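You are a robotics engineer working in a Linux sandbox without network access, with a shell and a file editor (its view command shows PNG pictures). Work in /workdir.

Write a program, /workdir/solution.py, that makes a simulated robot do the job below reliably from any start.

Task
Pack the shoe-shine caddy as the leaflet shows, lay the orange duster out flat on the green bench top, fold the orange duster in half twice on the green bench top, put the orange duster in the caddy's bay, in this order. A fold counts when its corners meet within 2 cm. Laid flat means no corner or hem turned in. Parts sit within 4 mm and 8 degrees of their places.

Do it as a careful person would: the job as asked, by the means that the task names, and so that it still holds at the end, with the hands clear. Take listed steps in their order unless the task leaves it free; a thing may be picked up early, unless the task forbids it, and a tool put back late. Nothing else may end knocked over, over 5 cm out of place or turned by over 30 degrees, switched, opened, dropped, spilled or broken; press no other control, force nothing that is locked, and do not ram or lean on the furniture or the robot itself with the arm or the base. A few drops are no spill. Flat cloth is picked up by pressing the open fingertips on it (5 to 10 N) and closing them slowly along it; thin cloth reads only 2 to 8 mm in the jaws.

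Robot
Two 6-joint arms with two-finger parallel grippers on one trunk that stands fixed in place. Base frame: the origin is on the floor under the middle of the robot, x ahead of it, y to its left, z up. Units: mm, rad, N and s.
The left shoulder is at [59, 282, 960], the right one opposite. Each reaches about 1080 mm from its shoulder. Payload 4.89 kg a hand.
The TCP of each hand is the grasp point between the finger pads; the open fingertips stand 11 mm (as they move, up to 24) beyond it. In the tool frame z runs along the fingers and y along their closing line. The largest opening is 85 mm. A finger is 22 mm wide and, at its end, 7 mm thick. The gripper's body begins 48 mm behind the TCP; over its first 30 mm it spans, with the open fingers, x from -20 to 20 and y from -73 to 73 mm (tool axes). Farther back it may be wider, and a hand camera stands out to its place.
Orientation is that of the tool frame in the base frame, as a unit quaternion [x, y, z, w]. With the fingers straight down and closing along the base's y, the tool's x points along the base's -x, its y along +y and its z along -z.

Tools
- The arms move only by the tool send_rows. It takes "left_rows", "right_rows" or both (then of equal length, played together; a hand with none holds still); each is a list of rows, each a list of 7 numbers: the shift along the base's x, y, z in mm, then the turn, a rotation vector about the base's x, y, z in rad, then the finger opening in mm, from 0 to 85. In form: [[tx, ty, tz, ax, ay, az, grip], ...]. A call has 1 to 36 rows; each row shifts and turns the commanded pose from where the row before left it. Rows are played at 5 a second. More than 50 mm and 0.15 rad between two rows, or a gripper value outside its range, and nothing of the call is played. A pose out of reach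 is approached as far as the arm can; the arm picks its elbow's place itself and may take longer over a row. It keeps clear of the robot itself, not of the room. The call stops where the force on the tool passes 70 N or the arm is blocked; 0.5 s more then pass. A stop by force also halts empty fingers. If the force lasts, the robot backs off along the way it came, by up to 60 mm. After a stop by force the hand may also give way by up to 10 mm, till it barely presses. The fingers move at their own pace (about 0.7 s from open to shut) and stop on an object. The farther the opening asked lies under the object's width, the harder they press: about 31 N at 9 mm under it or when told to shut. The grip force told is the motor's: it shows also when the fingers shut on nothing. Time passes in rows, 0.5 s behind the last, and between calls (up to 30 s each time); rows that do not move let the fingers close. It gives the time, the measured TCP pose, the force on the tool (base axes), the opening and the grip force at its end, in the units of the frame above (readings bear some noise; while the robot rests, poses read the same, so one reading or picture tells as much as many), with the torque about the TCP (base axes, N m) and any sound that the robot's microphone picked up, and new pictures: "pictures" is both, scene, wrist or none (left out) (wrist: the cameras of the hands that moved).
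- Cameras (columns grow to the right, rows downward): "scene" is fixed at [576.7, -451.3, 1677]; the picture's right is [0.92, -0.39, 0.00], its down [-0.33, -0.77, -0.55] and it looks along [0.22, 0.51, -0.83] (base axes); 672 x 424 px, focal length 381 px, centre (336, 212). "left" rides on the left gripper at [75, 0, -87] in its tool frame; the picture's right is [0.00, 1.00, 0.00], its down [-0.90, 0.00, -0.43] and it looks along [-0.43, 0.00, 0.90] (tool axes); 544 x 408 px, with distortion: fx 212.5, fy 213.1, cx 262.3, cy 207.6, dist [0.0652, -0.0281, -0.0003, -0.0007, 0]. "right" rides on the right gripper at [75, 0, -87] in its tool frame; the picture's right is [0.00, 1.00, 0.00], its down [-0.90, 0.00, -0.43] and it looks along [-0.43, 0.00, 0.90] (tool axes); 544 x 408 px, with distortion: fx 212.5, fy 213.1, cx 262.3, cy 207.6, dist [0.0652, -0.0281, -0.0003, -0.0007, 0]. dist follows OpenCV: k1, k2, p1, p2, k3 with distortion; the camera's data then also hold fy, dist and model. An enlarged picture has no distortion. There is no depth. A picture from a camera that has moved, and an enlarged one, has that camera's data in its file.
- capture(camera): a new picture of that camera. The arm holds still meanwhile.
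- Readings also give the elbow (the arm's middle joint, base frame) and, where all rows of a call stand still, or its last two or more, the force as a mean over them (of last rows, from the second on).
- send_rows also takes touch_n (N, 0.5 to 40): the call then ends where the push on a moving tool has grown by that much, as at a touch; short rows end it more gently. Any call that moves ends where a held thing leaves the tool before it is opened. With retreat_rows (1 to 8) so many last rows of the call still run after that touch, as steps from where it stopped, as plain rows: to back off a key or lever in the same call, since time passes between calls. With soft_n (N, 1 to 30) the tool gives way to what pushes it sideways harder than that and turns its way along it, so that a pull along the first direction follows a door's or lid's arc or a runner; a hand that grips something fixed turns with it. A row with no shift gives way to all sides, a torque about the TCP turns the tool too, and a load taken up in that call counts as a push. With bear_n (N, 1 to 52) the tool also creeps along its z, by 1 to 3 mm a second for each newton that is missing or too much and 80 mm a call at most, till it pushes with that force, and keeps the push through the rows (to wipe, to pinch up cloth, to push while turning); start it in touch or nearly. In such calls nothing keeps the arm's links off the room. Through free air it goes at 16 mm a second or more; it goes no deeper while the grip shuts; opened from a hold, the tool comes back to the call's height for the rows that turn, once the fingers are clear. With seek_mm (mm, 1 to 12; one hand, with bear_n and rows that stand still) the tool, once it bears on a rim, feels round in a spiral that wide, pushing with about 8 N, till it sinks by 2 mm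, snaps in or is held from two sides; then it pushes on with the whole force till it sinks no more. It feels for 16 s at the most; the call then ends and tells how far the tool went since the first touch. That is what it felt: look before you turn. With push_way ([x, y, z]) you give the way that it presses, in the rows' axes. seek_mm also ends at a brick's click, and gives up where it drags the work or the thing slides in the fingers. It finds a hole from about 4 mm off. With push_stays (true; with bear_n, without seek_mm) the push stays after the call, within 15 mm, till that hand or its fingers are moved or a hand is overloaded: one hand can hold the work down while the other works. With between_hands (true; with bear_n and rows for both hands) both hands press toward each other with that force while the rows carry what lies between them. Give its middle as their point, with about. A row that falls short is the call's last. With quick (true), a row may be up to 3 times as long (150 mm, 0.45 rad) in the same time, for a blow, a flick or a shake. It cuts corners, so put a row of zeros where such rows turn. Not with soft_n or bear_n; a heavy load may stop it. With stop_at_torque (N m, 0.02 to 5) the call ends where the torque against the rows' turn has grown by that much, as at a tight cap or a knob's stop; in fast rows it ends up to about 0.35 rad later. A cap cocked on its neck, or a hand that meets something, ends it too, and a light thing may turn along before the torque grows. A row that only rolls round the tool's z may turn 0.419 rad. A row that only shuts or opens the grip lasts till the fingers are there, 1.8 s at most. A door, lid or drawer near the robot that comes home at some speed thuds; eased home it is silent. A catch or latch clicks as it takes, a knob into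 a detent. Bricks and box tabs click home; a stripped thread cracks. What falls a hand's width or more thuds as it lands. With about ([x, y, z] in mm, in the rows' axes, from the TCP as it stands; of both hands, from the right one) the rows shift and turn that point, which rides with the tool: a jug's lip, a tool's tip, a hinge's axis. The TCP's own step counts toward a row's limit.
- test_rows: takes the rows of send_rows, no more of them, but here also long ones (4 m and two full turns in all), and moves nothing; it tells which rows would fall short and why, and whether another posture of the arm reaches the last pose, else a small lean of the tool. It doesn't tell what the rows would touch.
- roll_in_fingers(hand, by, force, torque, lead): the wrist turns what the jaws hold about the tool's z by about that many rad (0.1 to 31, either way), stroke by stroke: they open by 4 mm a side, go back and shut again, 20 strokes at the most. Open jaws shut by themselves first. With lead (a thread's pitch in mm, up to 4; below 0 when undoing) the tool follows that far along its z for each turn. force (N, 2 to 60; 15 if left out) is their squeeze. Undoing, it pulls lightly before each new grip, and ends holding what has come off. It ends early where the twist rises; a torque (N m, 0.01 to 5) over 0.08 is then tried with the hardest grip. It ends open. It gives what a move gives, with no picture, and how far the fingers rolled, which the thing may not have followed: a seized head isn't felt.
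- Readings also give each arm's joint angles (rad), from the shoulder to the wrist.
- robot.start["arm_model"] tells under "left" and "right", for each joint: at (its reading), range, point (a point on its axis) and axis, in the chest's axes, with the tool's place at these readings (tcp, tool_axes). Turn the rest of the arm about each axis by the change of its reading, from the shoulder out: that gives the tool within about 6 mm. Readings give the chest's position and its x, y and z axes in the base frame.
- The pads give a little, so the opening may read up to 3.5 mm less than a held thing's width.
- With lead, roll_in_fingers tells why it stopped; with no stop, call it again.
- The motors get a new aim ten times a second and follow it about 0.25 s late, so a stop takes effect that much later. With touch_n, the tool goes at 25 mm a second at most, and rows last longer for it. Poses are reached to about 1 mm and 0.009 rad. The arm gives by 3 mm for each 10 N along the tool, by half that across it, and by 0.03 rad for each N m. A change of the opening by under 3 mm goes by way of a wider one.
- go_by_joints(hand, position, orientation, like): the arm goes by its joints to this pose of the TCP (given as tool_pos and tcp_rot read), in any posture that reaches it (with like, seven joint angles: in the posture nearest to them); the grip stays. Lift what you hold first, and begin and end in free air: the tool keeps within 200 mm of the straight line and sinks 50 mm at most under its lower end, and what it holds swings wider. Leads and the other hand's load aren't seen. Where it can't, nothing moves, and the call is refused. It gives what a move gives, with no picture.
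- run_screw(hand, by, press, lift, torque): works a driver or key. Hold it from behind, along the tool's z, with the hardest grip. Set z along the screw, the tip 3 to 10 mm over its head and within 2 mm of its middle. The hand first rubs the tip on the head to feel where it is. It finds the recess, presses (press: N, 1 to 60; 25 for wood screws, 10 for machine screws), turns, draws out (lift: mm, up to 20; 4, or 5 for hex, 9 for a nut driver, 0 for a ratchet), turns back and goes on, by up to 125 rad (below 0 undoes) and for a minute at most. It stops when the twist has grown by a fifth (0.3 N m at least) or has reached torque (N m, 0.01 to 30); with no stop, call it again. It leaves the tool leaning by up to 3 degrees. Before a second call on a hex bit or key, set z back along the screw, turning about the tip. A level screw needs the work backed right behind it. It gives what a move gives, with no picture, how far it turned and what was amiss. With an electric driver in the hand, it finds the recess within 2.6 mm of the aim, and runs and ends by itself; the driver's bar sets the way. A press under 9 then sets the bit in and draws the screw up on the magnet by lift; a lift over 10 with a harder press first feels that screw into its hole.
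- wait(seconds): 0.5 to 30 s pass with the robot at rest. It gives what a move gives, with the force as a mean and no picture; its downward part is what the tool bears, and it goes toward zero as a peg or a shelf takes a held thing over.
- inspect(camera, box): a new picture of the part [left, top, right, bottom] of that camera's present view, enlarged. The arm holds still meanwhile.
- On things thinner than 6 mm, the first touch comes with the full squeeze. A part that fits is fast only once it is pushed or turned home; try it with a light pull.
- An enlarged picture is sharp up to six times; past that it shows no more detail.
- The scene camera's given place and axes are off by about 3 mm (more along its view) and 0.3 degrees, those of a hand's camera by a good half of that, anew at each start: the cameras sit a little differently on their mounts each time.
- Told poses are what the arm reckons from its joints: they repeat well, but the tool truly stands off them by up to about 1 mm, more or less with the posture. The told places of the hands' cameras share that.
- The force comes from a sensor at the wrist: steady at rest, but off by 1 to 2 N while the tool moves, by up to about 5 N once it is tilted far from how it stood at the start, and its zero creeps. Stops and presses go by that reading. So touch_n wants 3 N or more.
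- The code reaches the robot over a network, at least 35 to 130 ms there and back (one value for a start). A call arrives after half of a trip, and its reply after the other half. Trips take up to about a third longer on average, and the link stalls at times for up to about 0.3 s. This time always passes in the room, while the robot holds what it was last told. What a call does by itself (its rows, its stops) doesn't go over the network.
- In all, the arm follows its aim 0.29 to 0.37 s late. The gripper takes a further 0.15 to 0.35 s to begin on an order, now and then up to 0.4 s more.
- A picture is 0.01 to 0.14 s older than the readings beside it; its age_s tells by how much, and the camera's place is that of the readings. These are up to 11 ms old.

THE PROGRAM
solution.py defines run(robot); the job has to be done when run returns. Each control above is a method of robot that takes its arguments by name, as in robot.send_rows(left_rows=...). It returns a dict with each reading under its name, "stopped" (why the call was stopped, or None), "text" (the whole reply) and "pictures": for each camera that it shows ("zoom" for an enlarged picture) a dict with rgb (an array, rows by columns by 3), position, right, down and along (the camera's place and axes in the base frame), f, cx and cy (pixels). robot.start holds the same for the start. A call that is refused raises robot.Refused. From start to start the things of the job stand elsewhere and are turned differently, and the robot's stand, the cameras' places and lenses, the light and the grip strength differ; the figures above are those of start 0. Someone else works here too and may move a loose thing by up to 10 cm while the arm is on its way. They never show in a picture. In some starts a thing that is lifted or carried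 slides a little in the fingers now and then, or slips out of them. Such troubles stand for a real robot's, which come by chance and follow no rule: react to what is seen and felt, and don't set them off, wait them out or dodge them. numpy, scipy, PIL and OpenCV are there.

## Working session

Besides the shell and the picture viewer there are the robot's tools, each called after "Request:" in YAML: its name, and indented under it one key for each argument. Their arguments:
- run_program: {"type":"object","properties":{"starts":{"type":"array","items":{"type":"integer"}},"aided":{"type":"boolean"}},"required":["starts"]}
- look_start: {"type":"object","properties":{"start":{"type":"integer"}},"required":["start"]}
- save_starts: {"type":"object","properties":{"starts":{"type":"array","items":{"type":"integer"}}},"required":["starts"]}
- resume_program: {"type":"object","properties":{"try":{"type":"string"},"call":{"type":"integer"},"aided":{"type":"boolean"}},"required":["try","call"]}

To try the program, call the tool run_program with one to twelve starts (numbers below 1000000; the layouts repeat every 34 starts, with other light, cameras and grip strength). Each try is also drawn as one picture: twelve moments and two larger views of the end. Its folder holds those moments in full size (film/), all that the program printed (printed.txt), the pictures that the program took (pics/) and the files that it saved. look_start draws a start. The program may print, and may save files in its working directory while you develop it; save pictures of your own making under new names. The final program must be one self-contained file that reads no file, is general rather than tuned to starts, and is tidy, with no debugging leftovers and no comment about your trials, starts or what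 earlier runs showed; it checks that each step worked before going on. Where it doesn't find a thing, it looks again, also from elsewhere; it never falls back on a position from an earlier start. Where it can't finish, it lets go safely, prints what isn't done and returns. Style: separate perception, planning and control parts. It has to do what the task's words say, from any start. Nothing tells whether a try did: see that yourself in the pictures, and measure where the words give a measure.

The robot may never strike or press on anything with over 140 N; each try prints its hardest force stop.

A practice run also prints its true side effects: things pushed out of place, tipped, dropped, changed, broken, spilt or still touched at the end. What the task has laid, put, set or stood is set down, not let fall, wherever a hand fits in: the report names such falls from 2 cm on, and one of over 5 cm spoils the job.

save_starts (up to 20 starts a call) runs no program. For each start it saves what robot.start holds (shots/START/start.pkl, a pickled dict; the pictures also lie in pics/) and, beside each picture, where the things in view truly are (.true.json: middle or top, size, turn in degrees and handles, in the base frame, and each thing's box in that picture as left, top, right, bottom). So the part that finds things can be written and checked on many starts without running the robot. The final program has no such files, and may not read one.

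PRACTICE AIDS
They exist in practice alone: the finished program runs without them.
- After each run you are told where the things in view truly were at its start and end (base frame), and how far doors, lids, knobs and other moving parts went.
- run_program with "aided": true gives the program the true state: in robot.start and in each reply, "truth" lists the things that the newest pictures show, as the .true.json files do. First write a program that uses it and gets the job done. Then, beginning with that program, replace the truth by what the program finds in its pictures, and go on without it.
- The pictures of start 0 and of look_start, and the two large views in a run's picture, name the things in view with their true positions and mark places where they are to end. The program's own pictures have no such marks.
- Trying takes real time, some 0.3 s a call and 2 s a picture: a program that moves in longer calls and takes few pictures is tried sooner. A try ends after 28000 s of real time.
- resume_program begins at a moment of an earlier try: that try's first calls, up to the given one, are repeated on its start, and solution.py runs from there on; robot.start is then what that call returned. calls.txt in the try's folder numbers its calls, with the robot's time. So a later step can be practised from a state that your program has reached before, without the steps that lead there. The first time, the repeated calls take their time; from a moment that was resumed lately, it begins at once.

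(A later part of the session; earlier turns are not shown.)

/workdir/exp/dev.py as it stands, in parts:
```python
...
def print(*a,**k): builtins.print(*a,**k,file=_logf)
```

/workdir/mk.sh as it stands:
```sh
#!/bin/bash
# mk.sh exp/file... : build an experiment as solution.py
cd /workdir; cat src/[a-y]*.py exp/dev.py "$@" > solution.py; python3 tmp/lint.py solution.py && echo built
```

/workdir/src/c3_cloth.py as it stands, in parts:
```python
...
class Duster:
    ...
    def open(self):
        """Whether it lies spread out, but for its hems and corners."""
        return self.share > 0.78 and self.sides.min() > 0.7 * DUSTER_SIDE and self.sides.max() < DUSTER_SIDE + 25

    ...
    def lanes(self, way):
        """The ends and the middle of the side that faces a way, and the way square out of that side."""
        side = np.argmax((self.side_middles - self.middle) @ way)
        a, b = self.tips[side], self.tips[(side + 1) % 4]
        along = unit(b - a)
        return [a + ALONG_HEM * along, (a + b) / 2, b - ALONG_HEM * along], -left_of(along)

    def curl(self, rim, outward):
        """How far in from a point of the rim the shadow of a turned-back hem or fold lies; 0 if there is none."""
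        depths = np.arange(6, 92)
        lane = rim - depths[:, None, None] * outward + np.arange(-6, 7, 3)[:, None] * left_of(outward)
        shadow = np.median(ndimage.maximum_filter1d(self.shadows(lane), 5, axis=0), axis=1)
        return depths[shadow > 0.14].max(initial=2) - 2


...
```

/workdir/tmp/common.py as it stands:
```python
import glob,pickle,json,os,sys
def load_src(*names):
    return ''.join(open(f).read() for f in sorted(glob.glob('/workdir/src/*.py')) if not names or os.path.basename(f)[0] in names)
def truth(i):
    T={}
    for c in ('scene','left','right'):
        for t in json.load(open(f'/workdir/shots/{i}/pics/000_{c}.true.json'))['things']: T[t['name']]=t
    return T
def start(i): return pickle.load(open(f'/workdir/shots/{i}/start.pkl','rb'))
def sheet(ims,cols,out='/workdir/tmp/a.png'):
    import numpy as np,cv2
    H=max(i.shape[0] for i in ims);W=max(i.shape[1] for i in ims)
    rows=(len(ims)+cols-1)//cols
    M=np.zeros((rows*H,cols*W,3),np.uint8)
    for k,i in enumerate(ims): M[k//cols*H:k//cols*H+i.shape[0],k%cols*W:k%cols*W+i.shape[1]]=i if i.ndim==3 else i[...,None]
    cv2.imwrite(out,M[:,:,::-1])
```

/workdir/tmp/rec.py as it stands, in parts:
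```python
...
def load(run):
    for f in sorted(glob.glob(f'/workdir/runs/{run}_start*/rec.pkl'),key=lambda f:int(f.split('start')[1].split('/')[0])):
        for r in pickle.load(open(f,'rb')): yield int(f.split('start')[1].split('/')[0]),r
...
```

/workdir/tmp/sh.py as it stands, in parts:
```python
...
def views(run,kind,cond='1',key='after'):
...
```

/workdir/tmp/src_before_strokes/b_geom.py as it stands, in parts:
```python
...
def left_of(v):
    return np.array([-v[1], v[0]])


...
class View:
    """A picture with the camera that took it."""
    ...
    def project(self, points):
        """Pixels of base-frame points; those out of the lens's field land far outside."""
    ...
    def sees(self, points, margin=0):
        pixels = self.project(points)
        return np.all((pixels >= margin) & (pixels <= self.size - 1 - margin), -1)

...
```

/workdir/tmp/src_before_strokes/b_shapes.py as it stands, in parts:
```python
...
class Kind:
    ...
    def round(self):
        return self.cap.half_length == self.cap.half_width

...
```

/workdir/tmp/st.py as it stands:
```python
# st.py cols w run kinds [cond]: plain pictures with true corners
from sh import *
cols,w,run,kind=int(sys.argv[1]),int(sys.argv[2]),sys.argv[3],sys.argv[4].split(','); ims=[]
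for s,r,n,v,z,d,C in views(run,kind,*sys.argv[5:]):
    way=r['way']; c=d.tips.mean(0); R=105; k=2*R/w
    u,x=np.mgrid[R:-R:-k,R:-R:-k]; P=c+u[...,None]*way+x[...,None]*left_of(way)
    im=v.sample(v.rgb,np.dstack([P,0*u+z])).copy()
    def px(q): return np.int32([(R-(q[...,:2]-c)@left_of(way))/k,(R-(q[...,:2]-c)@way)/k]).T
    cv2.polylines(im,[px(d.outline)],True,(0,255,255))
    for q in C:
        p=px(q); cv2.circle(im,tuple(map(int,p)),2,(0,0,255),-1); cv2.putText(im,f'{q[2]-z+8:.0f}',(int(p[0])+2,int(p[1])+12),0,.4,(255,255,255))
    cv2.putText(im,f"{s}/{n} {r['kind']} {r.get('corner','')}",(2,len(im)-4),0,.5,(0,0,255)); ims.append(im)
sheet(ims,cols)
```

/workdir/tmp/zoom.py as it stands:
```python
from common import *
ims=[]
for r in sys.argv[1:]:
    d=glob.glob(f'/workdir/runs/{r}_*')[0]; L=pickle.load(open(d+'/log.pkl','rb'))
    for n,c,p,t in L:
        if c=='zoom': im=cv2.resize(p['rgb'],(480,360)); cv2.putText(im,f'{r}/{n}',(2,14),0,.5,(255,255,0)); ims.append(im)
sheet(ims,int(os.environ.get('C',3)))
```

View /workdir/tmp/a.png

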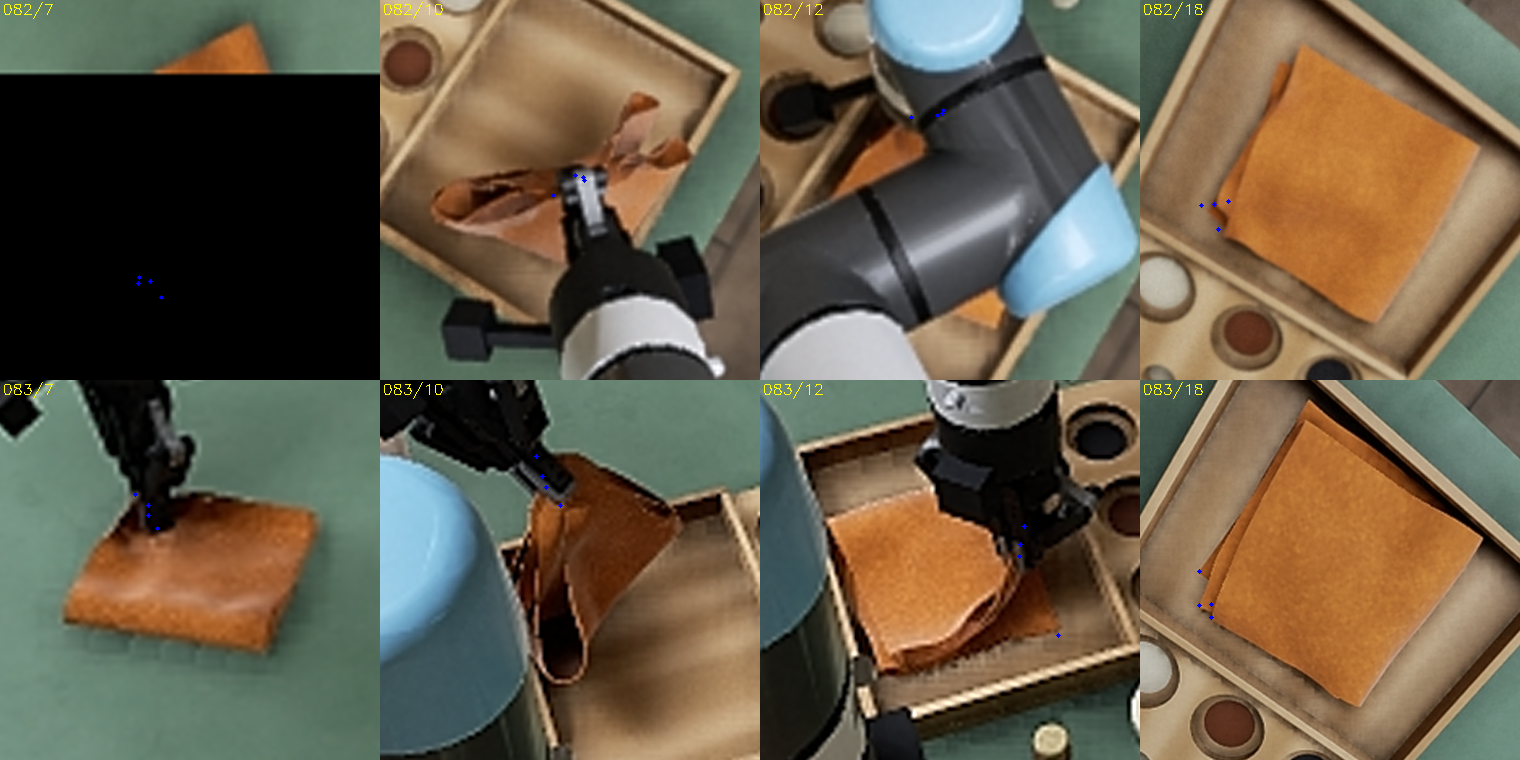

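```bash
cd /workdir/tmp; sed -i '1a import cv2' zoom.py; C=3 python3 zoom.py 084
```

```text
(no output)
```

View /workdir/tmp/a.png

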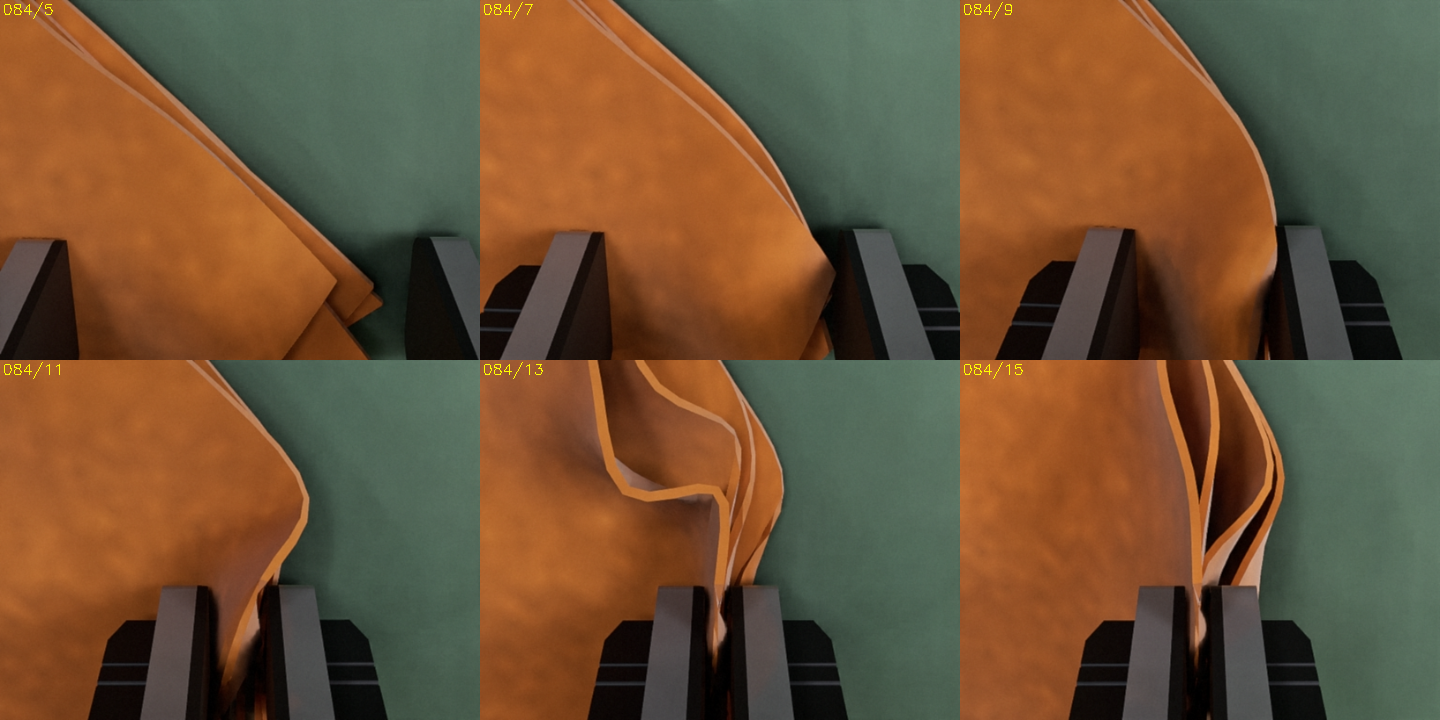

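```bash
cd /workdir; printf "dict(pitch=.8,opening=62.)\ndict(pitch=.8,opening=62.)\ndict(pitch=.8,opening=54.,force=22.,step=2.2)\ndict(pitch=.8,opening=54.,force=22.,step=2.2)\n" > tmp/queue.txt; ./mk.sh exp/c0.py exp/v.py exp/rs.py exp/x1.py
```

```text
built
```

Request:
resume_program:
  try: "067_start7"
  call: 109
  aided: true

```text
start 7: the program ran to its end; ended at 284 s after 18 calls; force stops 0; side effects: none; picture: runs/085_start7/film.png
truly, at the start (base frame, mm): black wax tin middle [837.0, -463.0, 753.0], turned -159.0 degrees; brown wax tin middle [562.0, -348.0, 753.0], turned -112.0 degrees; cream wax tin middle [734.0, -258.0, 753.0], turned 116.0 degrees; black dauber middle [832.0, -368.0, 768.0], turned 126.0 degrees; brown dauber middle [544.0, -481.0, 768.0], turned -160.0 degrees; cream dauber middle [617.0, -239.0, 768.0], turned 125.0 degrees; blue cream pot middle [700.0, -456.0, 763.0], turned 93.0 degrees; red cream pot middle [538.0, -425.0, 763.0], turned 82.0 degrees; black buffing brush middle [820.0, -282.0, 758.0], turned -72.0 degrees; brown buffing brush middle [895.0, -339.0, 758.0], turned -90.0 degrees; orange duster middle [666.0, 179.0, 759.0], its own corners [[754.0, 207.0, 745.0], [728.0, 145.0, 742.0], [691.0, 134.0, 754.0], [583.0, 270.0, 750.0]], 30% lying open; green bench top top [830.0, 50.0, 740.0], turned -90.0 degrees; caddy's bay top [602.0, -60.0, 752.0], turned -90.0 degrees; shoe-shine caddy middle [695.0, -60.0, 758.0], turned -90.0 degrees
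truly, at the end (base frame, mm): black wax tin middle [837.0, -463.0, 753.0], turned -159.0 degrees; brown wax tin middle [562.0, -348.0, 753.0], turned -112.0 degrees; cream wax tin middle [734.0, -258.0, 753.0], turned 116.0 degrees; black dauber middle [832.0, -368.0, 768.0], turned 126.0 degrees; cream dauber middle [617.0, -239.0, 768.0], turned 125.0 degrees; blue cream pot middle [700.0, -456.0, 763.0], turned 93.0 degrees; red cream pot middle [538.0, -425.0, 763.0], turned 82.0 degrees; black buffing brush middle [820.0, -282.0, 758.0], turned -72.0 degrees; brown buffing brush middle [895.0, -339.0, 758.0], turned -90.0 degrees; orange duster middle [613.0, -67.0, 760.0], its own corners [[660.0, -131.0, 761.0], [658.0, -131.0, 764.0], [670.0, -123.0, 761.0], [654.0, -121.0, 753.0]], 25% lying open; green bench top top [830.0, 50.0, 740.0], turned -90.0 degrees; caddy's bay top [602.0, -60.0, 752.0], turned -90.0 degrees; shoe-shine caddy middle [695.0, -60.0, 758.0], turned -90.0 degrees
```

Request:
resume_program:
  try: "067_start10"
  call: 124
  aided: true

```text
start 10: the program ran to its end; ended at 305 s after 18 calls; force stops 0; side effects: none; picture: runs/086_start10/film.png
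truly, at the start (base frame, mm): black wax tin middle [805.0, -442.0, 753.0], turned 154.0 degrees; brown wax tin middle [693.0, -393.0, 753.0], turned 144.0 degrees; cream wax tin middle [698.0, -171.0, 753.0], turned 87.0 degrees; black dauber middle [673.0, -299.0, 768.0], turned 36.0 degrees; brown dauber middle [613.0, -183.0, 768.0], turned 88.0 degrees; cream dauber middle [884.0, -366.0, 768.0], turned 140.0 degrees; blue cream pot middle [558.0, -225.0, 763.0], turned -58.0 degrees; red cream pot middle [620.0, -315.0, 763.0], turned -85.0 degrees; black buffing brush middle [796.0, -203.0, 758.0], turned -148.0 degrees; brown buffing brush middle [771.0, -303.0, 758.0], turned -15.0 degrees; orange duster middle [632.0, 310.0, 759.0], its own corners [[712.0, 373.0, 754.0], [700.0, 288.0, 753.0], [634.0, 184.0, 744.0], [522.0, 362.0, 748.0]], 34% lying open; green bench top top [830.0, 100.0, 740.0], turned -90.0 degrees; caddy's bay top [602.0, -10.0, 752.0], turned -90.0 degrees; shoe-shine caddy middle [695.0, -10.0, 758.0], turned -90.0 degrees
truly, at the end (base frame, mm): black wax tin middle [805.0, -442.0, 753.0], turned 154.0 degrees; brown wax tin middle [693.0, -393.0, 753.0], turned 144.0 degrees; cream wax tin middle [698.0, -171.0, 753.0], turned 87.0 degrees; black dauber middle [673.0, -299.0, 768.0], turned 36.0 degrees; brown dauber middle [613.0, -183.0, 768.0], turned 88.0 degrees; cream dauber middle [884.0, -366.0, 768.0], turned 140.0 degrees; blue cream pot middle [558.0, -225.0, 763.0], turned -58.0 degrees; red cream pot middle [620.0, -315.0, 763.0], turned -85.0 degrees; black buffing brush middle [796.0, -203.0, 758.0], turned -148.0 degrees; brown buffing brush middle [771.0, -303.0, 758.0], turned -15.0 degrees; orange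 duster middle [612.0, -14.0, 761.0], its own corners [[659.0, -69.0, 773.0], [665.0, -68.0, 782.0], [654.0, -80.0, 785.0], [664.0, -69.0, 775.0]], 26% lying open; green bench top top [830.0, 100.0, 740.0], turned -90.0 degrees; caddy's bay top [602.0, -10.0, 752.0], turned -90.0 degrees; shoe-shine caddy middle [695.0, -10.0, 758.0], turned -90.0 degrees
```

Request:
resume_program:
  try: "067_start7"
  call: 109
  aided: true

```text
start 7: the program ran to its end; ended at 284 s after 18 calls; force stops 0; side effects: none; picture: runs/087_start7/film.png
truly, at the start (base frame, mm): black wax tin middle [837.0, -463.0, 753.0], turned -159.0 degrees; brown wax tin middle [562.0, -348.0, 753.0], turned -112.0 degrees; cream wax tin middle [734.0, -258.0, 753.0], turned 116.0 degrees; black dauber middle [832.0, -368.0, 768.0], turned 126.0 degrees; brown dauber middle [544.0, -481.0, 768.0], turned -160.0 degrees; cream dauber middle [617.0, -239.0, 768.0], turned 125.0 degrees; blue cream pot middle [700.0, -456.0, 763.0], turned 93.0 degrees; red cream pot middle [538.0, -425.0, 763.0], turned 82.0 degrees; black buffing brush middle [820.0, -282.0, 758.0], turned -72.0 degrees; brown buffing brush middle [895.0, -339.0, 758.0], turned -90.0 degrees; orange duster middle [666.0, 179.0, 759.0], its own corners [[754.0, 207.0, 745.0], [728.0, 145.0, 742.0], [691.0, 134.0, 754.0], [583.0, 270.0, 750.0]], 30% lying open; green bench top top [830.0, 50.0, 740.0], turned -90.0 degrees; caddy's bay top [602.0, -60.0, 752.0], turned -90.0 degrees; shoe-shine caddy middle [695.0, -60.0, 758.0], turned -90.0 degrees
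truly, at the end (base frame, mm): black wax tin middle [837.0, -463.0, 753.0], turned -159.0 degrees; brown wax tin middle [562.0, -348.0, 753.0], turned -112.0 degrees; cream wax tin middle [734.0, -258.0, 753.0], turned 116.0 degrees; black dauber middle [832.0, -368.0, 768.0], turned 126.0 degrees; cream dauber middle [617.0, -239.0, 768.0], turned 125.0 degrees; blue cream pot middle [700.0, -456.0, 763.0], turned 93.0 degrees; red cream pot middle [538.0, -425.0, 763.0], turned 82.0 degrees; black buffing brush middle [820.0, -282.0, 758.0], turned -72.0 degrees; brown buffing brush middle [895.0, -339.0, 758.0], turned -90.0 degrees; orange duster middle [614.0, -70.0, 757.0], its own corners [[679.0, -130.0, 767.0], [671.0, -135.0, 766.0], [674.0, -125.0, 771.0], [676.0, -120.0, 753.0]], 27% lying open; green bench top top [830.0, 50.0, 740.0], turned -90.0 degrees; caddy's bay top [602.0, -60.0, 752.0], turned -90.0 degrees; shoe-shine caddy middle [695.0, -60.0, 758.0], turned -90.0 degrees
```

Request:
resume_program:
  try: "067_start10"
  call: 124
  aided: true

```text
start 10: the program ran to its end; ended at 305 s after 18 calls; force stops 0; side effects: none; picture: runs/088_start10/film.png
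truly, at the start (base frame, mm): black wax tin middle [805.0, -442.0, 753.0], turned 154.0 degrees; brown wax tin middle [693.0, -393.0, 753.0], turned 144.0 degrees; cream wax tin middle [698.0, -171.0, 753.0], turned 87.0 degrees; black dauber middle [673.0, -299.0, 768.0], turned 36.0 degrees; brown dauber middle [613.0, -183.0, 768.0], turned 88.0 degrees; cream dauber middle [884.0, -366.0, 768.0], turned 140.0 degrees; blue cream pot middle [558.0, -225.0, 763.0], turned -58.0 degrees; red cream pot middle [620.0, -315.0, 763.0], turned -85.0 degrees; black buffing brush middle [796.0, -203.0, 758.0], turned -148.0 degrees; brown buffing brush middle [771.0, -303.0, 758.0], turned -15.0 degrees; orange duster middle [632.0, 310.0, 759.0], its own corners [[712.0, 373.0, 754.0], [700.0, 288.0, 753.0], [634.0, 184.0, 744.0], [522.0, 362.0, 748.0]], 34% lying open; green bench top top [830.0, 100.0, 740.0], turned -90.0 degrees; caddy's bay top [602.0, -10.0, 752.0], turned -90.0 degrees; shoe-shine caddy middle [695.0, -10.0, 758.0], turned -90.0 degrees
truly, at the end (base frame, mm): black wax tin middle [805.0, -442.0, 753.0], turned 154.0 degrees; brown wax tin middle [693.0, -393.0, 753.0], turned 144.0 degrees; cream wax tin middle [698.0, -171.0, 753.0], turned 87.0 degrees; black dauber middle [673.0, -299.0, 768.0], turned 36.0 degrees; brown dauber middle [613.0, -183.0, 768.0], turned 88.0 degrees; cream dauber middle [884.0, -366.0, 768.0], turned 140.0 degrees; blue cream pot middle [558.0, -225.0, 763.0], turned -58.0 degrees; red cream pot middle [620.0, -315.0, 763.0], turned -85.0 degrees; black buffing brush middle [796.0, -203.0, 758.0], turned -148.0 degrees; brown buffing brush middle [771.0, -303.0, 758.0], turned -15.0 degrees; orange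 duster middle [619.0, -26.0, 760.0], its own corners [[666.0, -92.0, 761.0], [674.0, -77.0, 767.0], [665.0, -94.0, 771.0], [676.0, -90.0, 757.0]], 25% lying open; green bench top top [830.0, 100.0, 740.0], turned -90.0 degrees; caddy's bay top [602.0, -10.0, 752.0], turned -90.0 degrees; shoe-shine caddy middle [695.0, -10.0, 758.0], turned -90.0 degrees
```

```bash
cd /workdir; cat runs/08[5-8]*/dev.txt | grep -v -E "real|^\["
```

```text
VARIANT dict(pitch=.8,opening=62.)
before [3 0 1 2] [0, 0, 0] [3, 2, 1] [4, 6, 2] [-10, 0, 11]
pinched SPREAD 36 xy 9 [-1, -4, 0] [0, -3, 7] [5, 2, 4] [7, 0, 35] w5.3
hang SPREAD 37 xy 28 [0, -3, 2] [-4, 3, 6] [2, 5, 5] [-15, 21, 27] w5.3
laid SPREAD 38 xy 8 [0, -3, -1] [0, -1, 6] [5, 3, 3] [2, 4, 36] w5.3
STOWED SPREAD 18 xy 16 [0, 0, 0] [10, -6, 8] [10, -4, 11] [3, -16, 8] w85.1
VARIANT dict(pitch=.8,opening=62.)
before [0 3 1 2] [0, 0, 0] [-6, -1, 2] [-11, 2, 3] [2, 6, 8]
pinched SPREAD 31 xy 9 [2, 0, 0] [-1, -5, 2] [2, -5, 23] [6, 1, 31] w5.1
hang SPREAD 32 xy 23 [3, 2, 1] [-2, -1, 3] [-14, 8, 17] [-11, 20, 23] w4.8
laid SPREAD 32 xy 11 [3, 2, 0] [-1, -2, 3] [-6, -3, 23] [3, 5, 32] w4.8
STOWED SPREAD 18 xy 16 [0, 0, 0] [0, -5, 2] [-1, -6, 9] [11, 5, 12] w84.8
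VARIANT dict(pitch=.8,opening=54.,force=22.,step=2.2)
before [3 0 1 2] [0, 0, 0] [3, 2, 1] [4, 6, 2] [-10, 0, 11]
pinched SPREAD 33 xy 7 [0, -4, -1] [4, 1, 13] [5, 1, 8] [5, 1, 31] w5.6
hang SPREAD 30 xy 22 [0, -2, 1] [-4, 8, 9] [0, 8, 7] [-13, 16, 21] w4.3
laid SPREAD 30 xy 8 [1, -3, 0] [2, 2, 11] [4, 4, 8] [0, 3, 29] w4.3
STOWED SPREAD 20 xy 16 [0, 0, 0] [10, -3, 14] [15, 6, 13] [5, 2, 18] w85.1
VARIANT dict(pitch=.8,opening=54.,force=22.,step=2.2)
before [0 3 1 2] [0, 0, 0] [-6, -1, 2] [-11, 2, 3] [2, 6, 8]
pinched SPREAD 38 xy 9 [3, 1, 0] [-1, -4, 3] [-1, -6, 37] [5, 1, 31] w4.8
hang SPREAD 37 xy 27 [2, 3, 2] [-3, 0, 4] [-22, 13, 27] [-12, 20, 23] w4.5
laid SPREAD 38 xy 12 [3, 2, 1] [0, -2, 3] [-6, -4, 37] [2, 5, 32] w4.5
STOWED SPREAD 20 xy 19 [0, 0, 0] [-2, -10, -4] [-15, -8, 6] [2, 1, 10] w85.1
```

```bash
cd /workdir; ls runs | tail -4; cd tmp; python3 st.py 2 420 085 stow && cp a.png b1.png && python3 st.py 2 420 086 stow && cp a.png b2.png && python3 st.py 2 420 087 stow && cp a.png b3.png && python3 st.py 2 420 088 stow && python3 - <<'E'
import cv2,numpy as np
ims=[cv2.imread(f)[:420,:420] for f in ('b1.png','b2.png','b3.png','a.png')]
cv2.imwrite('a.png',np.hstack(ims))
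E
```

```text
085_start7
086_start10
087_start7
088_start10
```

View /workdir/tmp/a.png

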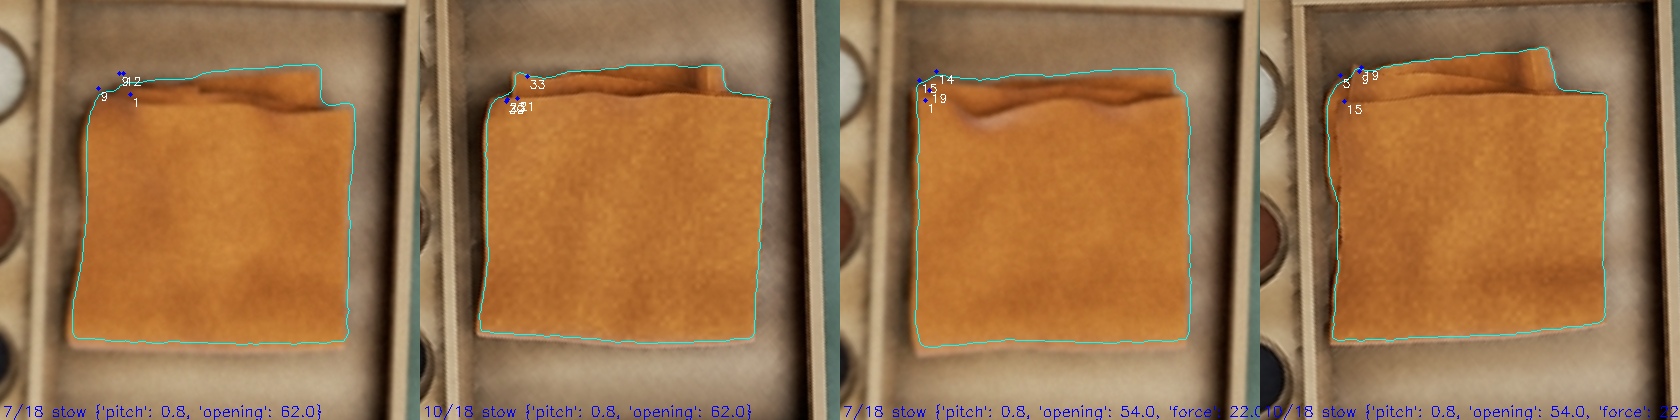

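```bash
cd /workdir/tmp; cat > q2.py <<'E'
from sh import *
rows=[]
for run in ('067',):
    last={}
    for s,r,n,v,z,d,C in views(run,['fold1']): last.setdefault(s,[]).append((n,d,C,r['way']))
    for s,L in last.items():
      for i,(n,d,C,way) in enumerate(L):
        pairs=min(([(0,1),(2,3)],[(0,3),(1,2)]),key=lambda ps:sum(np.linalg.norm(C[i]-C[j]) for i,j in ps)); G=[]
        for a,b in pairs:
            v=(C[a]-C[b])*np.sign(C[a,2]-C[b,2]+1e-3); G.append(np.round([v[:2]@way,v[:2]@left_of(way),v[2]]).astype(int).tolist())
        rims,out=d.lanes(way); curls=[int(d.curl(x,out)) for x in rims]; rect=sorted(cv2.minAreaRect(d.outline.astype(np.float32))[1])
        if max(curls)<20: rows.append((max(np.linalg.norm(g) for g in G),f"{s}/{n} {G} curls {curls} share {d.share:.3f} sides {np.round(d.sides).astype(int)} diag {np.round(d.diagonals).astype(int)} rect {np.round(rect).astype(int)}"))
for g,l in sorted(rows): print(round(g),l)
E
python3 q2.py; grep -c . ../runs/067_start*/dev.txt; cat ../runs/067_start9/dev.txt | grep -v "call " | cut -c1-110 | head -60
```

```text
9 3/137 [[-3, 1, 7], [-2, 2, 9]] curls [0, 0, 0] share 0.515 sides [275 130 274 134] diag [306 304] rect [138 279]
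10 7/98 [[-1, -3, 2], [-5, 3, 8]] curls [0, 0, 0] share 0.507 sides [268 131 274 129] diag [301 300] rect [138 277]
11 2/144 [[-6, 1, 5], [-7, -1, 9]] curls [10, 0, 0] share 0.515 sides [268 132 278 133] diag [307 300] rect [138 283]
14 7/90 [[-1, -3, 2], [-8, 2, 11]] curls [0, 0, 19] share 0.505 sides [266 131 274 129] diag [300 300] rect [139 277]
15 10/97 [[0, 7, 13], [1, 3, 2]] curls [0, 0, 0] share 0.514 sides [273 133 275 130] diag [304 303] rect [137 278]
16 4/162 [[-10, 10, 7], [-1, 3, 2]] curls [9, 0, 0] share 0.504 sides [269 133 275 130] diag [304 300] rect [136 279]
16 9/225 [[3, 0, 16], [-5, -7, 1]] curls [0, 0, 0] share 0.521 sides [267 130 283 131] diag [303 305] rect [143 286]
17 16/150 [[0, 1, 2], [-3, -14, 10]] curls [0, 0, 0] share 0.507 sides [269 132 275 132] diag [301 304] rect [137 278]
19 1/237 [[7, 2, 15], [-12, 6, 13]] curls [17, 0, 0] share 0.503 sides [272 130 283 120] diag [306 302] rect [137 285]
19 1/246 [[7, 2, 15], [10, 6, 15]] curls [0, 0, 0] share 0.515 sides [271 131 282 130] diag [310 301] rect [139 285]
20 3/129 [[-3, 1, 7], [-13, 0, 15]] curls [0, 0, 16] share 0.514 sides [272 132 273 134] diag [305 302] rect [138 278]
20 14/110 [[-7, 19, 1], [-10, -2, 2]] curls [0, 0, 0] share 0.511 sides [273 134 277 128] diag [304 304] rect [138 280]
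../runs/067_start1/dev.txt:28
../runs/067_start10/dev.txt:23
../runs/067_start14/dev.txt:23
../runs/067_start16/dev.txt:27
../runs/067_start17/dev.txt:30
../runs/067_start2/dev.txt:26
../runs/067_start3/dev.txt:25
../runs/067_start4/dev.txt:27
../runs/067_start5/dev.txt:21
../runs/067_start6/dev.txt:29
../runs/067_start7/dev.txt:23
../runs/067_start9/dev.txt:31
False 48.0
[26] seen 0.28/0.29 3:0.6 0:0.2 -:0.1 -:0.1 
[35] pinched l:0 r:- w1.9 g25 w1.9 g18
[55] seen 0.39/0.4 3:0.2 -:0.2 -:0.1 0:0.1 
[63] pinched l:0 r:3 w1.9 g25 w3.1 g25
[74] seen 0.31/0.3 -:0.5 0:0.2 -:0.2 -:0.1 
[81] pinched l:0 r:- w1.9 g16 w4.0 g19
[101] seen 0.45/0.46 1:0.7 0:0.4 -:0.3 -:0.1 
[109] pinched l:0 r:1 w2.4 g24 w3.1 g20
[126] seen 0.60/0.58 -:0.3 1:0.2 0:0.1 0:0.1 
[133] pinched l:- r:2 w3.1 g18 w5.2 g18
[152] seen 0.55/0.53 0:0.5 1:0.4 -:0.3 
[159] pinched l:0 r:1 w2.4 g22 w2.4 g25
[174] seen 1.00/0.96 in 28 true [2, -8, -35, -28] z [9, 11, 6, 0] 
[181] pinched l:2 r:1 w3.1 g23 w2.4 g20
[198] seen 1.00/0.96 in 17 true [6, -12, -21, -16] z [4, 0, 2, 20] 
    wipe 50deg [13]
[206] seen 1.02/0.99 in 9 true [7, -6, -12, -12] z [4, 0, 4, 19] 
FLAT
[213] pinched r:0 l:3 w2.4 g25 w1.9 g15
[225] seen 0.52/0.51 [267, 130, 283, 131, 303, 305] top 759.0 
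FOLD1 [0, 0, 0] [-5, -7, 1] [3, 0, 16]
[231] pinched l:- w9.6 g24
[232] laid l w9.6
[236] seen 0.26/0.27 [129, 135, 134, 135, 188, 189] top 768.0 
FOLD2 [25, 36, 72] SPREAD 39 xy 30 [[0, 0, 0], [3, 7, 5], [-27, 10, 26]]
[273] seen 0.26/0.27 [128, 136, 132, 135, 188, 187] top 759.0 
'budget'
real 1081.355093240738
```

```bash
cd /workdir; cat tmp/hi.py; for s in 1 5 7 8; do echo "== $s"; grep -n -E "trouble|left the tool|GAVE|slipped" runs/018_start$s/dev.txt | cut -c1-170 | head -6; done; grep -h "held" runs/018_start{1,5,7,8}/dev.txt | sed 's/found.*true/ /' | cut -c1-110; grep -l "left the tool" runs/*/dev.txt | tr '\n' ' '
```

```text
import pickle,sys,numpy as np
H=pickle.load(open(f'/workdir/runs/{sys.argv[1]}/hist.pkl','rb')); t0=0
for n,name,k,r in H:
    if int(sys.argv[2])<=n<=int(sys.argv[3]) and 'clock' in r:
        rows={h:k[h+'_rows'] for h in('left','right') if h+'_rows' in k}; o={a:b for a,b in k.items() if 'rows' not in a and a!='push_way'}
        print(n,f"{r['clock']-t0:.1f}s",len(next(iter(rows.values()))) if rows else name,o or '',*[f"|{h[0]} z{r[h+'_tool_pos'][2]:.1f} F{[round(f) for f in r[h+'_force']]} w{r[h+'_gripper_width']}>{rows[h][-1][6]:.0f} g{r[h+'_gripper_force']:.0f}" for h in rows],(r['stopped'] or '')[8:60])
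    t0=r.get('clock',t0)
== 1
37:      call 113 send_rows stopped in row 14 (right hand): the held thing left the tool; the commanded pose is now the measured one
38:[113 197.3] trouble brown dauber stopped in row 14 (right hand): the held thing left the tool; the commanded pose is now the measured one
39:brown dauber: stopped in row 14 (right hand): the held thing left the tool; the commanded pose is now the measured one; looking again
58:GAVE UP the brown dauber is not in its place
== 5
21:      call 66 send_rows stopped in row 18 (right hand): the held thing left the tool; the commanded pose is now the measured one
22:[66 130.6] trouble blue cream pot stopped in row 18 (right hand): the held thing left the tool; the commanded pose is now the measured one
23:blue cream pot: stopped in row 18 (right hand): the held thing left the tool; the commanded pose is now the measured one; looking again
42:GAVE UP the blue cream pot is not in its place
== 7
28:[58 148.5] trouble black buffing brush it does not go into its hole
54:[100 268.0] trouble black buffing brush it does not go into its hole
80:[140 380.4] trouble black buffing brush it does not go into its hole
106:[181 498.6] trouble black buffing brush it does not go into its hole
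132:[227 621.0] trouble black buffing brush it does not go into its hole
158:[268 737.4] trouble black buffing brush it does not go into its hole
== 8
87:[264 512.9] trouble cream wax tin it does not go into its hole
[34 64.0] held black buffing brush   (array([-0.4,  2.6,  0.7]), 1)
[50 92.9] held brown buffing brush   (array([0.1, 2.5, 0.3]), 0)
[67 121.5] held blue cream pot   (array([ 1.6,  1.7, -0.6]), 0)
[85 149.2] held red cream pot   (array([-0.2,  0.4,  0.7]), 0)
[100 173.2] held black dauber   (array([-0.3,  1.2,  0.4]), 0)
      call 113 send_rows stopped in row 14 (right hand): the held thing left the tool; the commanded pose is n
[113 197.3] trouble brown dauber stopped in row 14 (right hand): the held thing left the tool; the commanded p
brown dauber: stopped in row 14 (right hand): the held thing left the tool; the commanded pose is now the meas
[33 66.8] held black buffing brush   (array([-0.3, -0.2, -2.9]), 1)
      call 36 send_rows the right tool went since the first touch: [-1.5, -1.1, -9.7]|stopped in row 3 (right 
[51 102.4] held brown buffing brush   (array([-0.2,  0.6,  0.1]), 0)
      call 66 send_rows stopped in row 18 (right hand): the held thing left the tool; the commanded pose is no
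[66 130.6] trouble blue cream pot stopped in row 18 (right hand): the held thing left the tool; the commanded 
blue cream pot: stopped in row 18 (right hand): the held thing left the tool; the commanded pose is now the me
[34 63.7] held black buffing brush   (array([ 0.5, 27.9, -0.8]), 0)
[44 93.3] held black buffing brush   (array([-0.3, 27.8, -0.3]), 1)
[52 120.9] held black buffing brush   (array([-0.4, 27.9, -0.8]), 0)
[60 152.0] held black buffing brush   (array([-8.3, 25.7,  0.1]), 1)
[78 185.3] held black buffing brush   (array([ 0.5, 23.3,  0. ]), 0)
[86 212.9] held black buffing brush   (array([-0.5, 24. ,  0.7]), 0)
[94 240.5] held black buffing brush   (array([ 0.4, 23.7,  0.9]), 1)
[102 271.6] held black buffing brush   (array([-7.7, 22.7,  0.8]), 0)
[118 301.0] held black buffing brush   (array([ 0.4, 26.2,  0.5]), 0)
[126 328.2] held black buffing brush   (array([ 0. , 26.1,  0.5]), 1)
[134 356.0] held black buffing brush   (array([-0.3, 26.2,  0.7]), 0)
      call 137 send_rows the right tool went since the first touch: [-1.1, -0.1, -1.3]|stopped in row 3 (right
[142 383.9] held black buffing brush   (array([-7.8, 24.7,  1.4]), 0)
[158 414.6] held black buffing brush   (array([-0.3, 22.3,  0.5]), 0)
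[166 442.3] held black buffing brush   (array([ 0.3, 22.5, -0.3]), 1)
[174 469.8] held black buffing brush   (array([ 0.2, 23. , -0.1]), 0)
[183 502.1] held black buffing brush   (array([-7.4, 21.2,  0.4]), 1)
[200 532.6] held black buffing brush   (array([-0. , 21.4,  0.4]), 0)
[209 561.2] held black buffing brush   (array([ 0.7, 21.7,  0.5]), 0)
[219 591.0] held black buffing brush   (array([ 0.2, 21.6,  0.7]), 0)
[229 624.5] held black buffing brush   (array([-7.2, 20.5,  1.2]), 2)
[245 653.5] held black buffing brush   (array([ 0.2, 23.7,  0.8]), 0)
[253 681.1] held black buffing brush   (array([-0.2, 24.6,  0.4]), 1)
[262 709.8] held black buffing brush   (array([-0.5, 23.7, -0.2]), 2)
[270 740.9] held black buffing brush   (array([-8.5, 22.5,  0.2]), 1)
[288 773.5] held black buffing brush   (array([-0.3, 24.5,  0.1]), 1)
[296 801.0] held black buffing brush   (array([ 0.2, 23.9,  0.2]), 0)
[304 828.8] held black buffing brush   (array([ 0.8, 24.3,  0.7]), 1)
      call 313 send_rows stopped in row 2 (right hand): the held thing left the tool; the commanded pose is no
[54 104.2] held brown buffing brush   (array([-0.3, -0.7,  0.4]), 2)
      call 58 send_rows the left tool went since the first touch: [-1.0, -0.9, -10.3]|stopped in row 3 (left h
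[73 145.1] held black buffing brush   (array([ 0.4, -1.3, -0.6]), 2)
      call 78 send_rows the left tool went since the first touch: [-0.9, 3.1, -11.3]|stopped in row 3 (left ha
[93 190.5] held blue cream pot   (array([ 0.1, -0.1, -0.1]), 0)
[110 220.0] held red cream pot   (array([-0.2,  0.2, -0.1]), 0)
[127 252.8] held black dauber   (array([-0.5, -0.7, -0.5]), 1)
[164 309.2] held brown dauber   (array([-0.5, -0.4,  0.7]), 1)
[180 339.5] held cream dauber   (array([-0.6, -1.1,  0.4]), 1)
[197 370.4] held brown wax tin   (array([-1.1, -0.5, -0.5]), 0)
[229 429.3] held black wax tin   (array([-1.1,  0.2, -1. ]), 0)
[247 460.6] held cream wax tin   (array([-0.6, -0.6, -6.5]), 1)
[253 484.9] held cream wax tin   (array([-0. , -0.7, -7.5]), 1)
      call 256 send_rows the right tool went since the first touch: [-2.1, -3.2, 0.1]|stopped in row 3 (right 
[259 498.2] held cream wax tin   (array([ 0.2, -0.6, -6.9]), 0)
      call 263 send_rows the right tool went since the first touch: [-2.6, -3.0, 0.1]|stopped in row 3 (right 
[266 516.9] held cream wax tin   (array([-0.3, -0.4, -6.8]), 1)
[283 549.0] held cream wax tin   (array([-0.1,  0.2,  0.1]), 1)
runs/010_start78/dev.txt runs/018_start1/dev.txt runs/018_start5/dev.txt runs/018_start7/dev.txt runs/021_start44/dev.txt runs/023_start1/dev.txt runs/023_start2/dev.txt runs/023_start5/dev.txt runs/023_start7/dev.txt runs/024_start1/dev.txt runs/024_start2/dev.txt runs/055_start2/dev.txt runs/062_start10/dev.txt runs/062_start11/dev.txt runs/062_start2/dev.txt runs/062_start3/dev.txt runs/062_start4/dev.txt runs/062_start6/dev.txt runs/062_start7/dev.txt runs/062_start9/dev.txt runs/064_start10/dev.txt runs/064_start11/dev.txt runs/064_start13/dev.txt runs/064_start14/dev.txt runs/064_start2/dev.txt runs/064_start7/dev.txt runs/065_start17/dev.txt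 runs/065_start2/dev.txt runs/065_start3/dev.txt runs/065_start4/dev.txt runs/065_start6/dev.txt runs/065_start9/dev.txt runs/066_start1/dev.txt runs/066_start3/dev.txt runs/066_start4/dev.txt runs/067_start1/dev.txt runs/067_start17/dev.txt runs/067_start2/dev.txt runs/067_start9/dev.txt 
```

```bash
cd /workdir; python3 - <<'E'
import pickle,numpy as np
for s,n in ((1,113),(5,66)):
    H=pickle.load(open(f'runs/018_start{s}/hist.pkl','rb'))
    for i,name,k,r in H:
        if n-1<=i<=n:
            rows=np.array(k.get('right_rows',k.get('left_rows'))); h='right' if 'right_rows' in k else 'left'
            print(s,i,name,len(rows),np.round(rows.sum(0)[:6],2),r[h+'_tool_pos'],r[h+'_gripper_width'],r['clock'],r['stopped'])
            if i==n: print(r['text'][:400].replace('\n','|'))
    L=pickle.load(open(f'runs/018_start{s}/log.pkl','rb'))
    name={1:'dauber',5:'pot'}[s]
    seen=set()
    for i,c,p,t in L:
        if i>n:
            for x in t:
                if name in x['name'] and x['name'] not in seen: seen.add(x['name']); print('  ',i,{k:v for k,v in x.items() if k!='box'})
E
```

```text
Traceback (most recent call last):
  File "<stdin>", line 3, in <module>
FileNotFoundError: [Errno 2] No such file or directory: 'runs/018_start1/hist.pkl'
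```

```bash
cd /workdir; sed -n '34,42p' runs/018_start1/dev.txt | cut -c1-200; sed -n '18,24p' runs/018_start5/dev.txt | cut -c1-200; tail -5 runs/018_start7/dev.txt | cut -c1-200; grep -B3 -A2 "left the tool" runs/010_start78/dev.txt | cut -c1-200; grep -E "^(112|113|114)[ :]" runs/018_start1/calls.txt | cut -c1-600; python3 - <<'E'
import pickle,numpy as np
for s,n in ((1,113),(5,66),(7,313)):
    L=pickle.load(open(f'runs/018_start{s}/log.pkl','rb'))
    name={1:'brown dauber',5:'blue cream pot',7:'black buffing'}[s]
    last=None
    for i,c,p,t in L:
        for x in t:
            if name in x['name']:
                d={k:v for k,v in x.items() if k in('centre','yaw','tilt','foot_top_z','size')}
                if i>n-12 and d!=last: print(s,i,d)
                last=d
E
```

```text
[104 180.6] left black dauber true in caddy [-1.  0.] foot 752.0 tilt 0 caddy [495.0, -110.0] -90.0
[109 188.0] pick brown dauber right pitch 0.0 grip 30 yaw 1.31 open 46.0 found 0.91 moved [0.4 0.2] err [ 0.1 -1.4] 
[112 193.7] gripped brown dauber 23.5 20.5 [0.1, -0.5, 0.5]
      call 113 send_rows stopped in row 14 (right hand): the held thing left the tool; the commanded pose is now the measured one
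[113 197.3] trouble brown dauber stopped in row 14 (right hand): the held thing left the tool; the commanded pose is now the measured one
brown dauber: stopped in row 14 (right hand): the held thing left the tool; the commanded pose is now the measured one; looking again
[114 199.0] survey brown dauber ['brown dauber']
[143 239.3] surveyed brown dauber [('brober', None)]
brown dauber: not to be seen; looking again
[57 111.7] left brown buffing brush true in caddy [1. 1.] foot 752.0 tilt 0 caddy [745.0, -60.0] -90.0
[62 120.7] pick blue cream pot right pitch 0.25 grip 33 yaw 0.52 open 58.0 found 0.85 moved [-0.2  0.4] err [ 0.1 -1.8] 
[65 126.6] gripped blue cream pot 35.1 31.4 [0.1, -0.7, 0.4]
      call 66 send_rows stopped in row 18 (right hand): the held thing left the tool; the commanded pose is now the measured one
[66 130.6] trouble blue cream pot stopped in row 18 (right hand): the held thing left the tool; the commanded pose is now the measured one
blue cream pot: stopped in row 18 (right hand): the held thing left the tool; the commanded pose is now the measured one; looking again
[67 132.3] survey blue cream pot ['blue cream pot']
[311 857.8] trouble black buffing brush it does not go into its hole
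black buffing brush: it slipped out of the fingers; looking again
      call 313 send_rows stopped in row 2 (right hand): the held thing left the tool; the commanded pose is now the measured one
GAVE UP the black buffing brush is not in its place
real 1009.3680465221405
     area 161 rect [211. 201.]
[6 t=13.8 real=16] bear L [533.6, 347.2, 766.2] F[2.0, -1.0, 6.2] w5.9 gf0.8 R [625.7, 192.5, 765.4] F[1.2, 1.4, 7.0] w7.9 gf4.3
[7 t=19.8 real=28] pinched L [533.5, 347.4, 766.1] F[1.5, 0.0, 6.3] w2.4 gf27.1 R [625.7, 192.5, 765.4] F[1.3, 1.4, 7.0] w7.9 gf4.3
      call 8 send_rows stopped in row 4 (right hand): the held thing left the tool; the commanded pose is now the measured one
[8 t=21.2 real=35] up L [575.0, 353.4, 810.3] F[0.6, -0.4, -0.3] w2.4 gf26.8 R [650.4, 185.9, 809.6] F[0.3, -0.3, 0.5] w0.0 gf12.5
[9 t=24.2 real=43] stretch L [763.2, 387.3, 1028.6] F[0.4, -1.0, -0.5] w2.4 gf26.9 R [763.5, 160.0, 1029.4] F[0.1, -0.1, 0.0] w0.0 gf12.4
112 193.7 s send_rows
113 197.3 s send_rows
114 199.0 s send_rows
1 116 {'centre': [595.0, -157.0, 775.0], 'size': [24.0, 24.0, 56.0], 'yaw': -83.0, 'tilt': 91, 'foot_top_z': [758.0, 791.0]}
5 69 {'centre': [848.0, -72.0, 786.0], 'size': [36.0, 36.0, 47.0], 'yaw': 153.0, 'tilt': 0, 'foot_top_z': [763.0, 810.0]}
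7 303 {'centre': [828.0, 14.0, 833.0], 'size': [95.0, 30.0, 36.0], 'yaw': -91.0, 'tilt': 1, 'foot_top_z': [814.0, 851.0]}
```

```bash
cd /workdir/tmp; cat common.py; cat > pp.py <<'E'
# pp.py run_start name from to R : crops round a thing
from common import *
import cv2
exec(load_src('a','b'))
ims=[]
for spec in sys.argv[1:]:
    r,name,a,b,R=spec.split(':'); L=pickle.load(open(f'/workdir/runs/{r}/log.pkl','rb'))
    for n,c,p,t in L:
        T=[x for x in t or [] if name in x['name']]
        if not T or not int(a)<=n<=int(b): continue
        v=View(p); m=np.array(T[0]['centre']); px=v.project(m[None])[0]; Q=float(R)*v.focal[0]/np.linalg.norm(m-v.origin)
        if not v.sees(m[None],3)[0]: continue
        M=np.float32([[150/Q,0,150-px[0]*150/Q],[0,150/Q,150-px[1]*150/Q]]); im=cv2.warpAffine(p['rgb'],M,(300,300),flags=cv2.INTER_CUBIC)
        cv2.putText(im,f'{r[-2:]}/{n}',(2,14),0,.5,(255,255,0)); ims.append(im)
sheet(ims[:int(os.environ.get('N',15))],int(os.environ.get('C',5)))
E
python3 pp.py "018_start1:brown dauber:106:143:55" "018_start5:blue cream:58:75:55" "018_start8:brown buffing:46:52:65" "018_start8:cream wax:240:247:50"
```

```text
import glob,pickle,json,os,sys
def load_src(*names):
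    return ''.join(open(f).read() for f in sorted(glob.glob('/workdir/src/*.py')) if not names or os.path.basename(f)[0] in names)
def truth(i):
    T={}
    for c in ('scene','left','right'):
        for t in json.load(open(f'/workdir/shots/{i}/pics/000_{c}.true.json'))['things']: T[t['name']]=t
    return T
def start(i): return pickle.load(open(f'/workdir/shots/{i}/start.pkl','rb'))
def sheet(ims,cols,out='/workdir/tmp/a.png'):
    import numpy as np,cv2
    H=max(i.shape[0] for i in ims);W=max(i.shape[1] for i in ims)
    rows=(len(ims)+cols-1)//cols
    M=np.zeros((rows*H,cols*W,3),np.uint8)
    for k,i in enumerate(ims): M[k//cols*H:k//cols*H+i.shape[0],k%cols*W:k%cols*W+i.shape[1]]=i if i.ndim==3 else i[...,None]
    cv2.imwrite(out,M[:,:,::-1])
```

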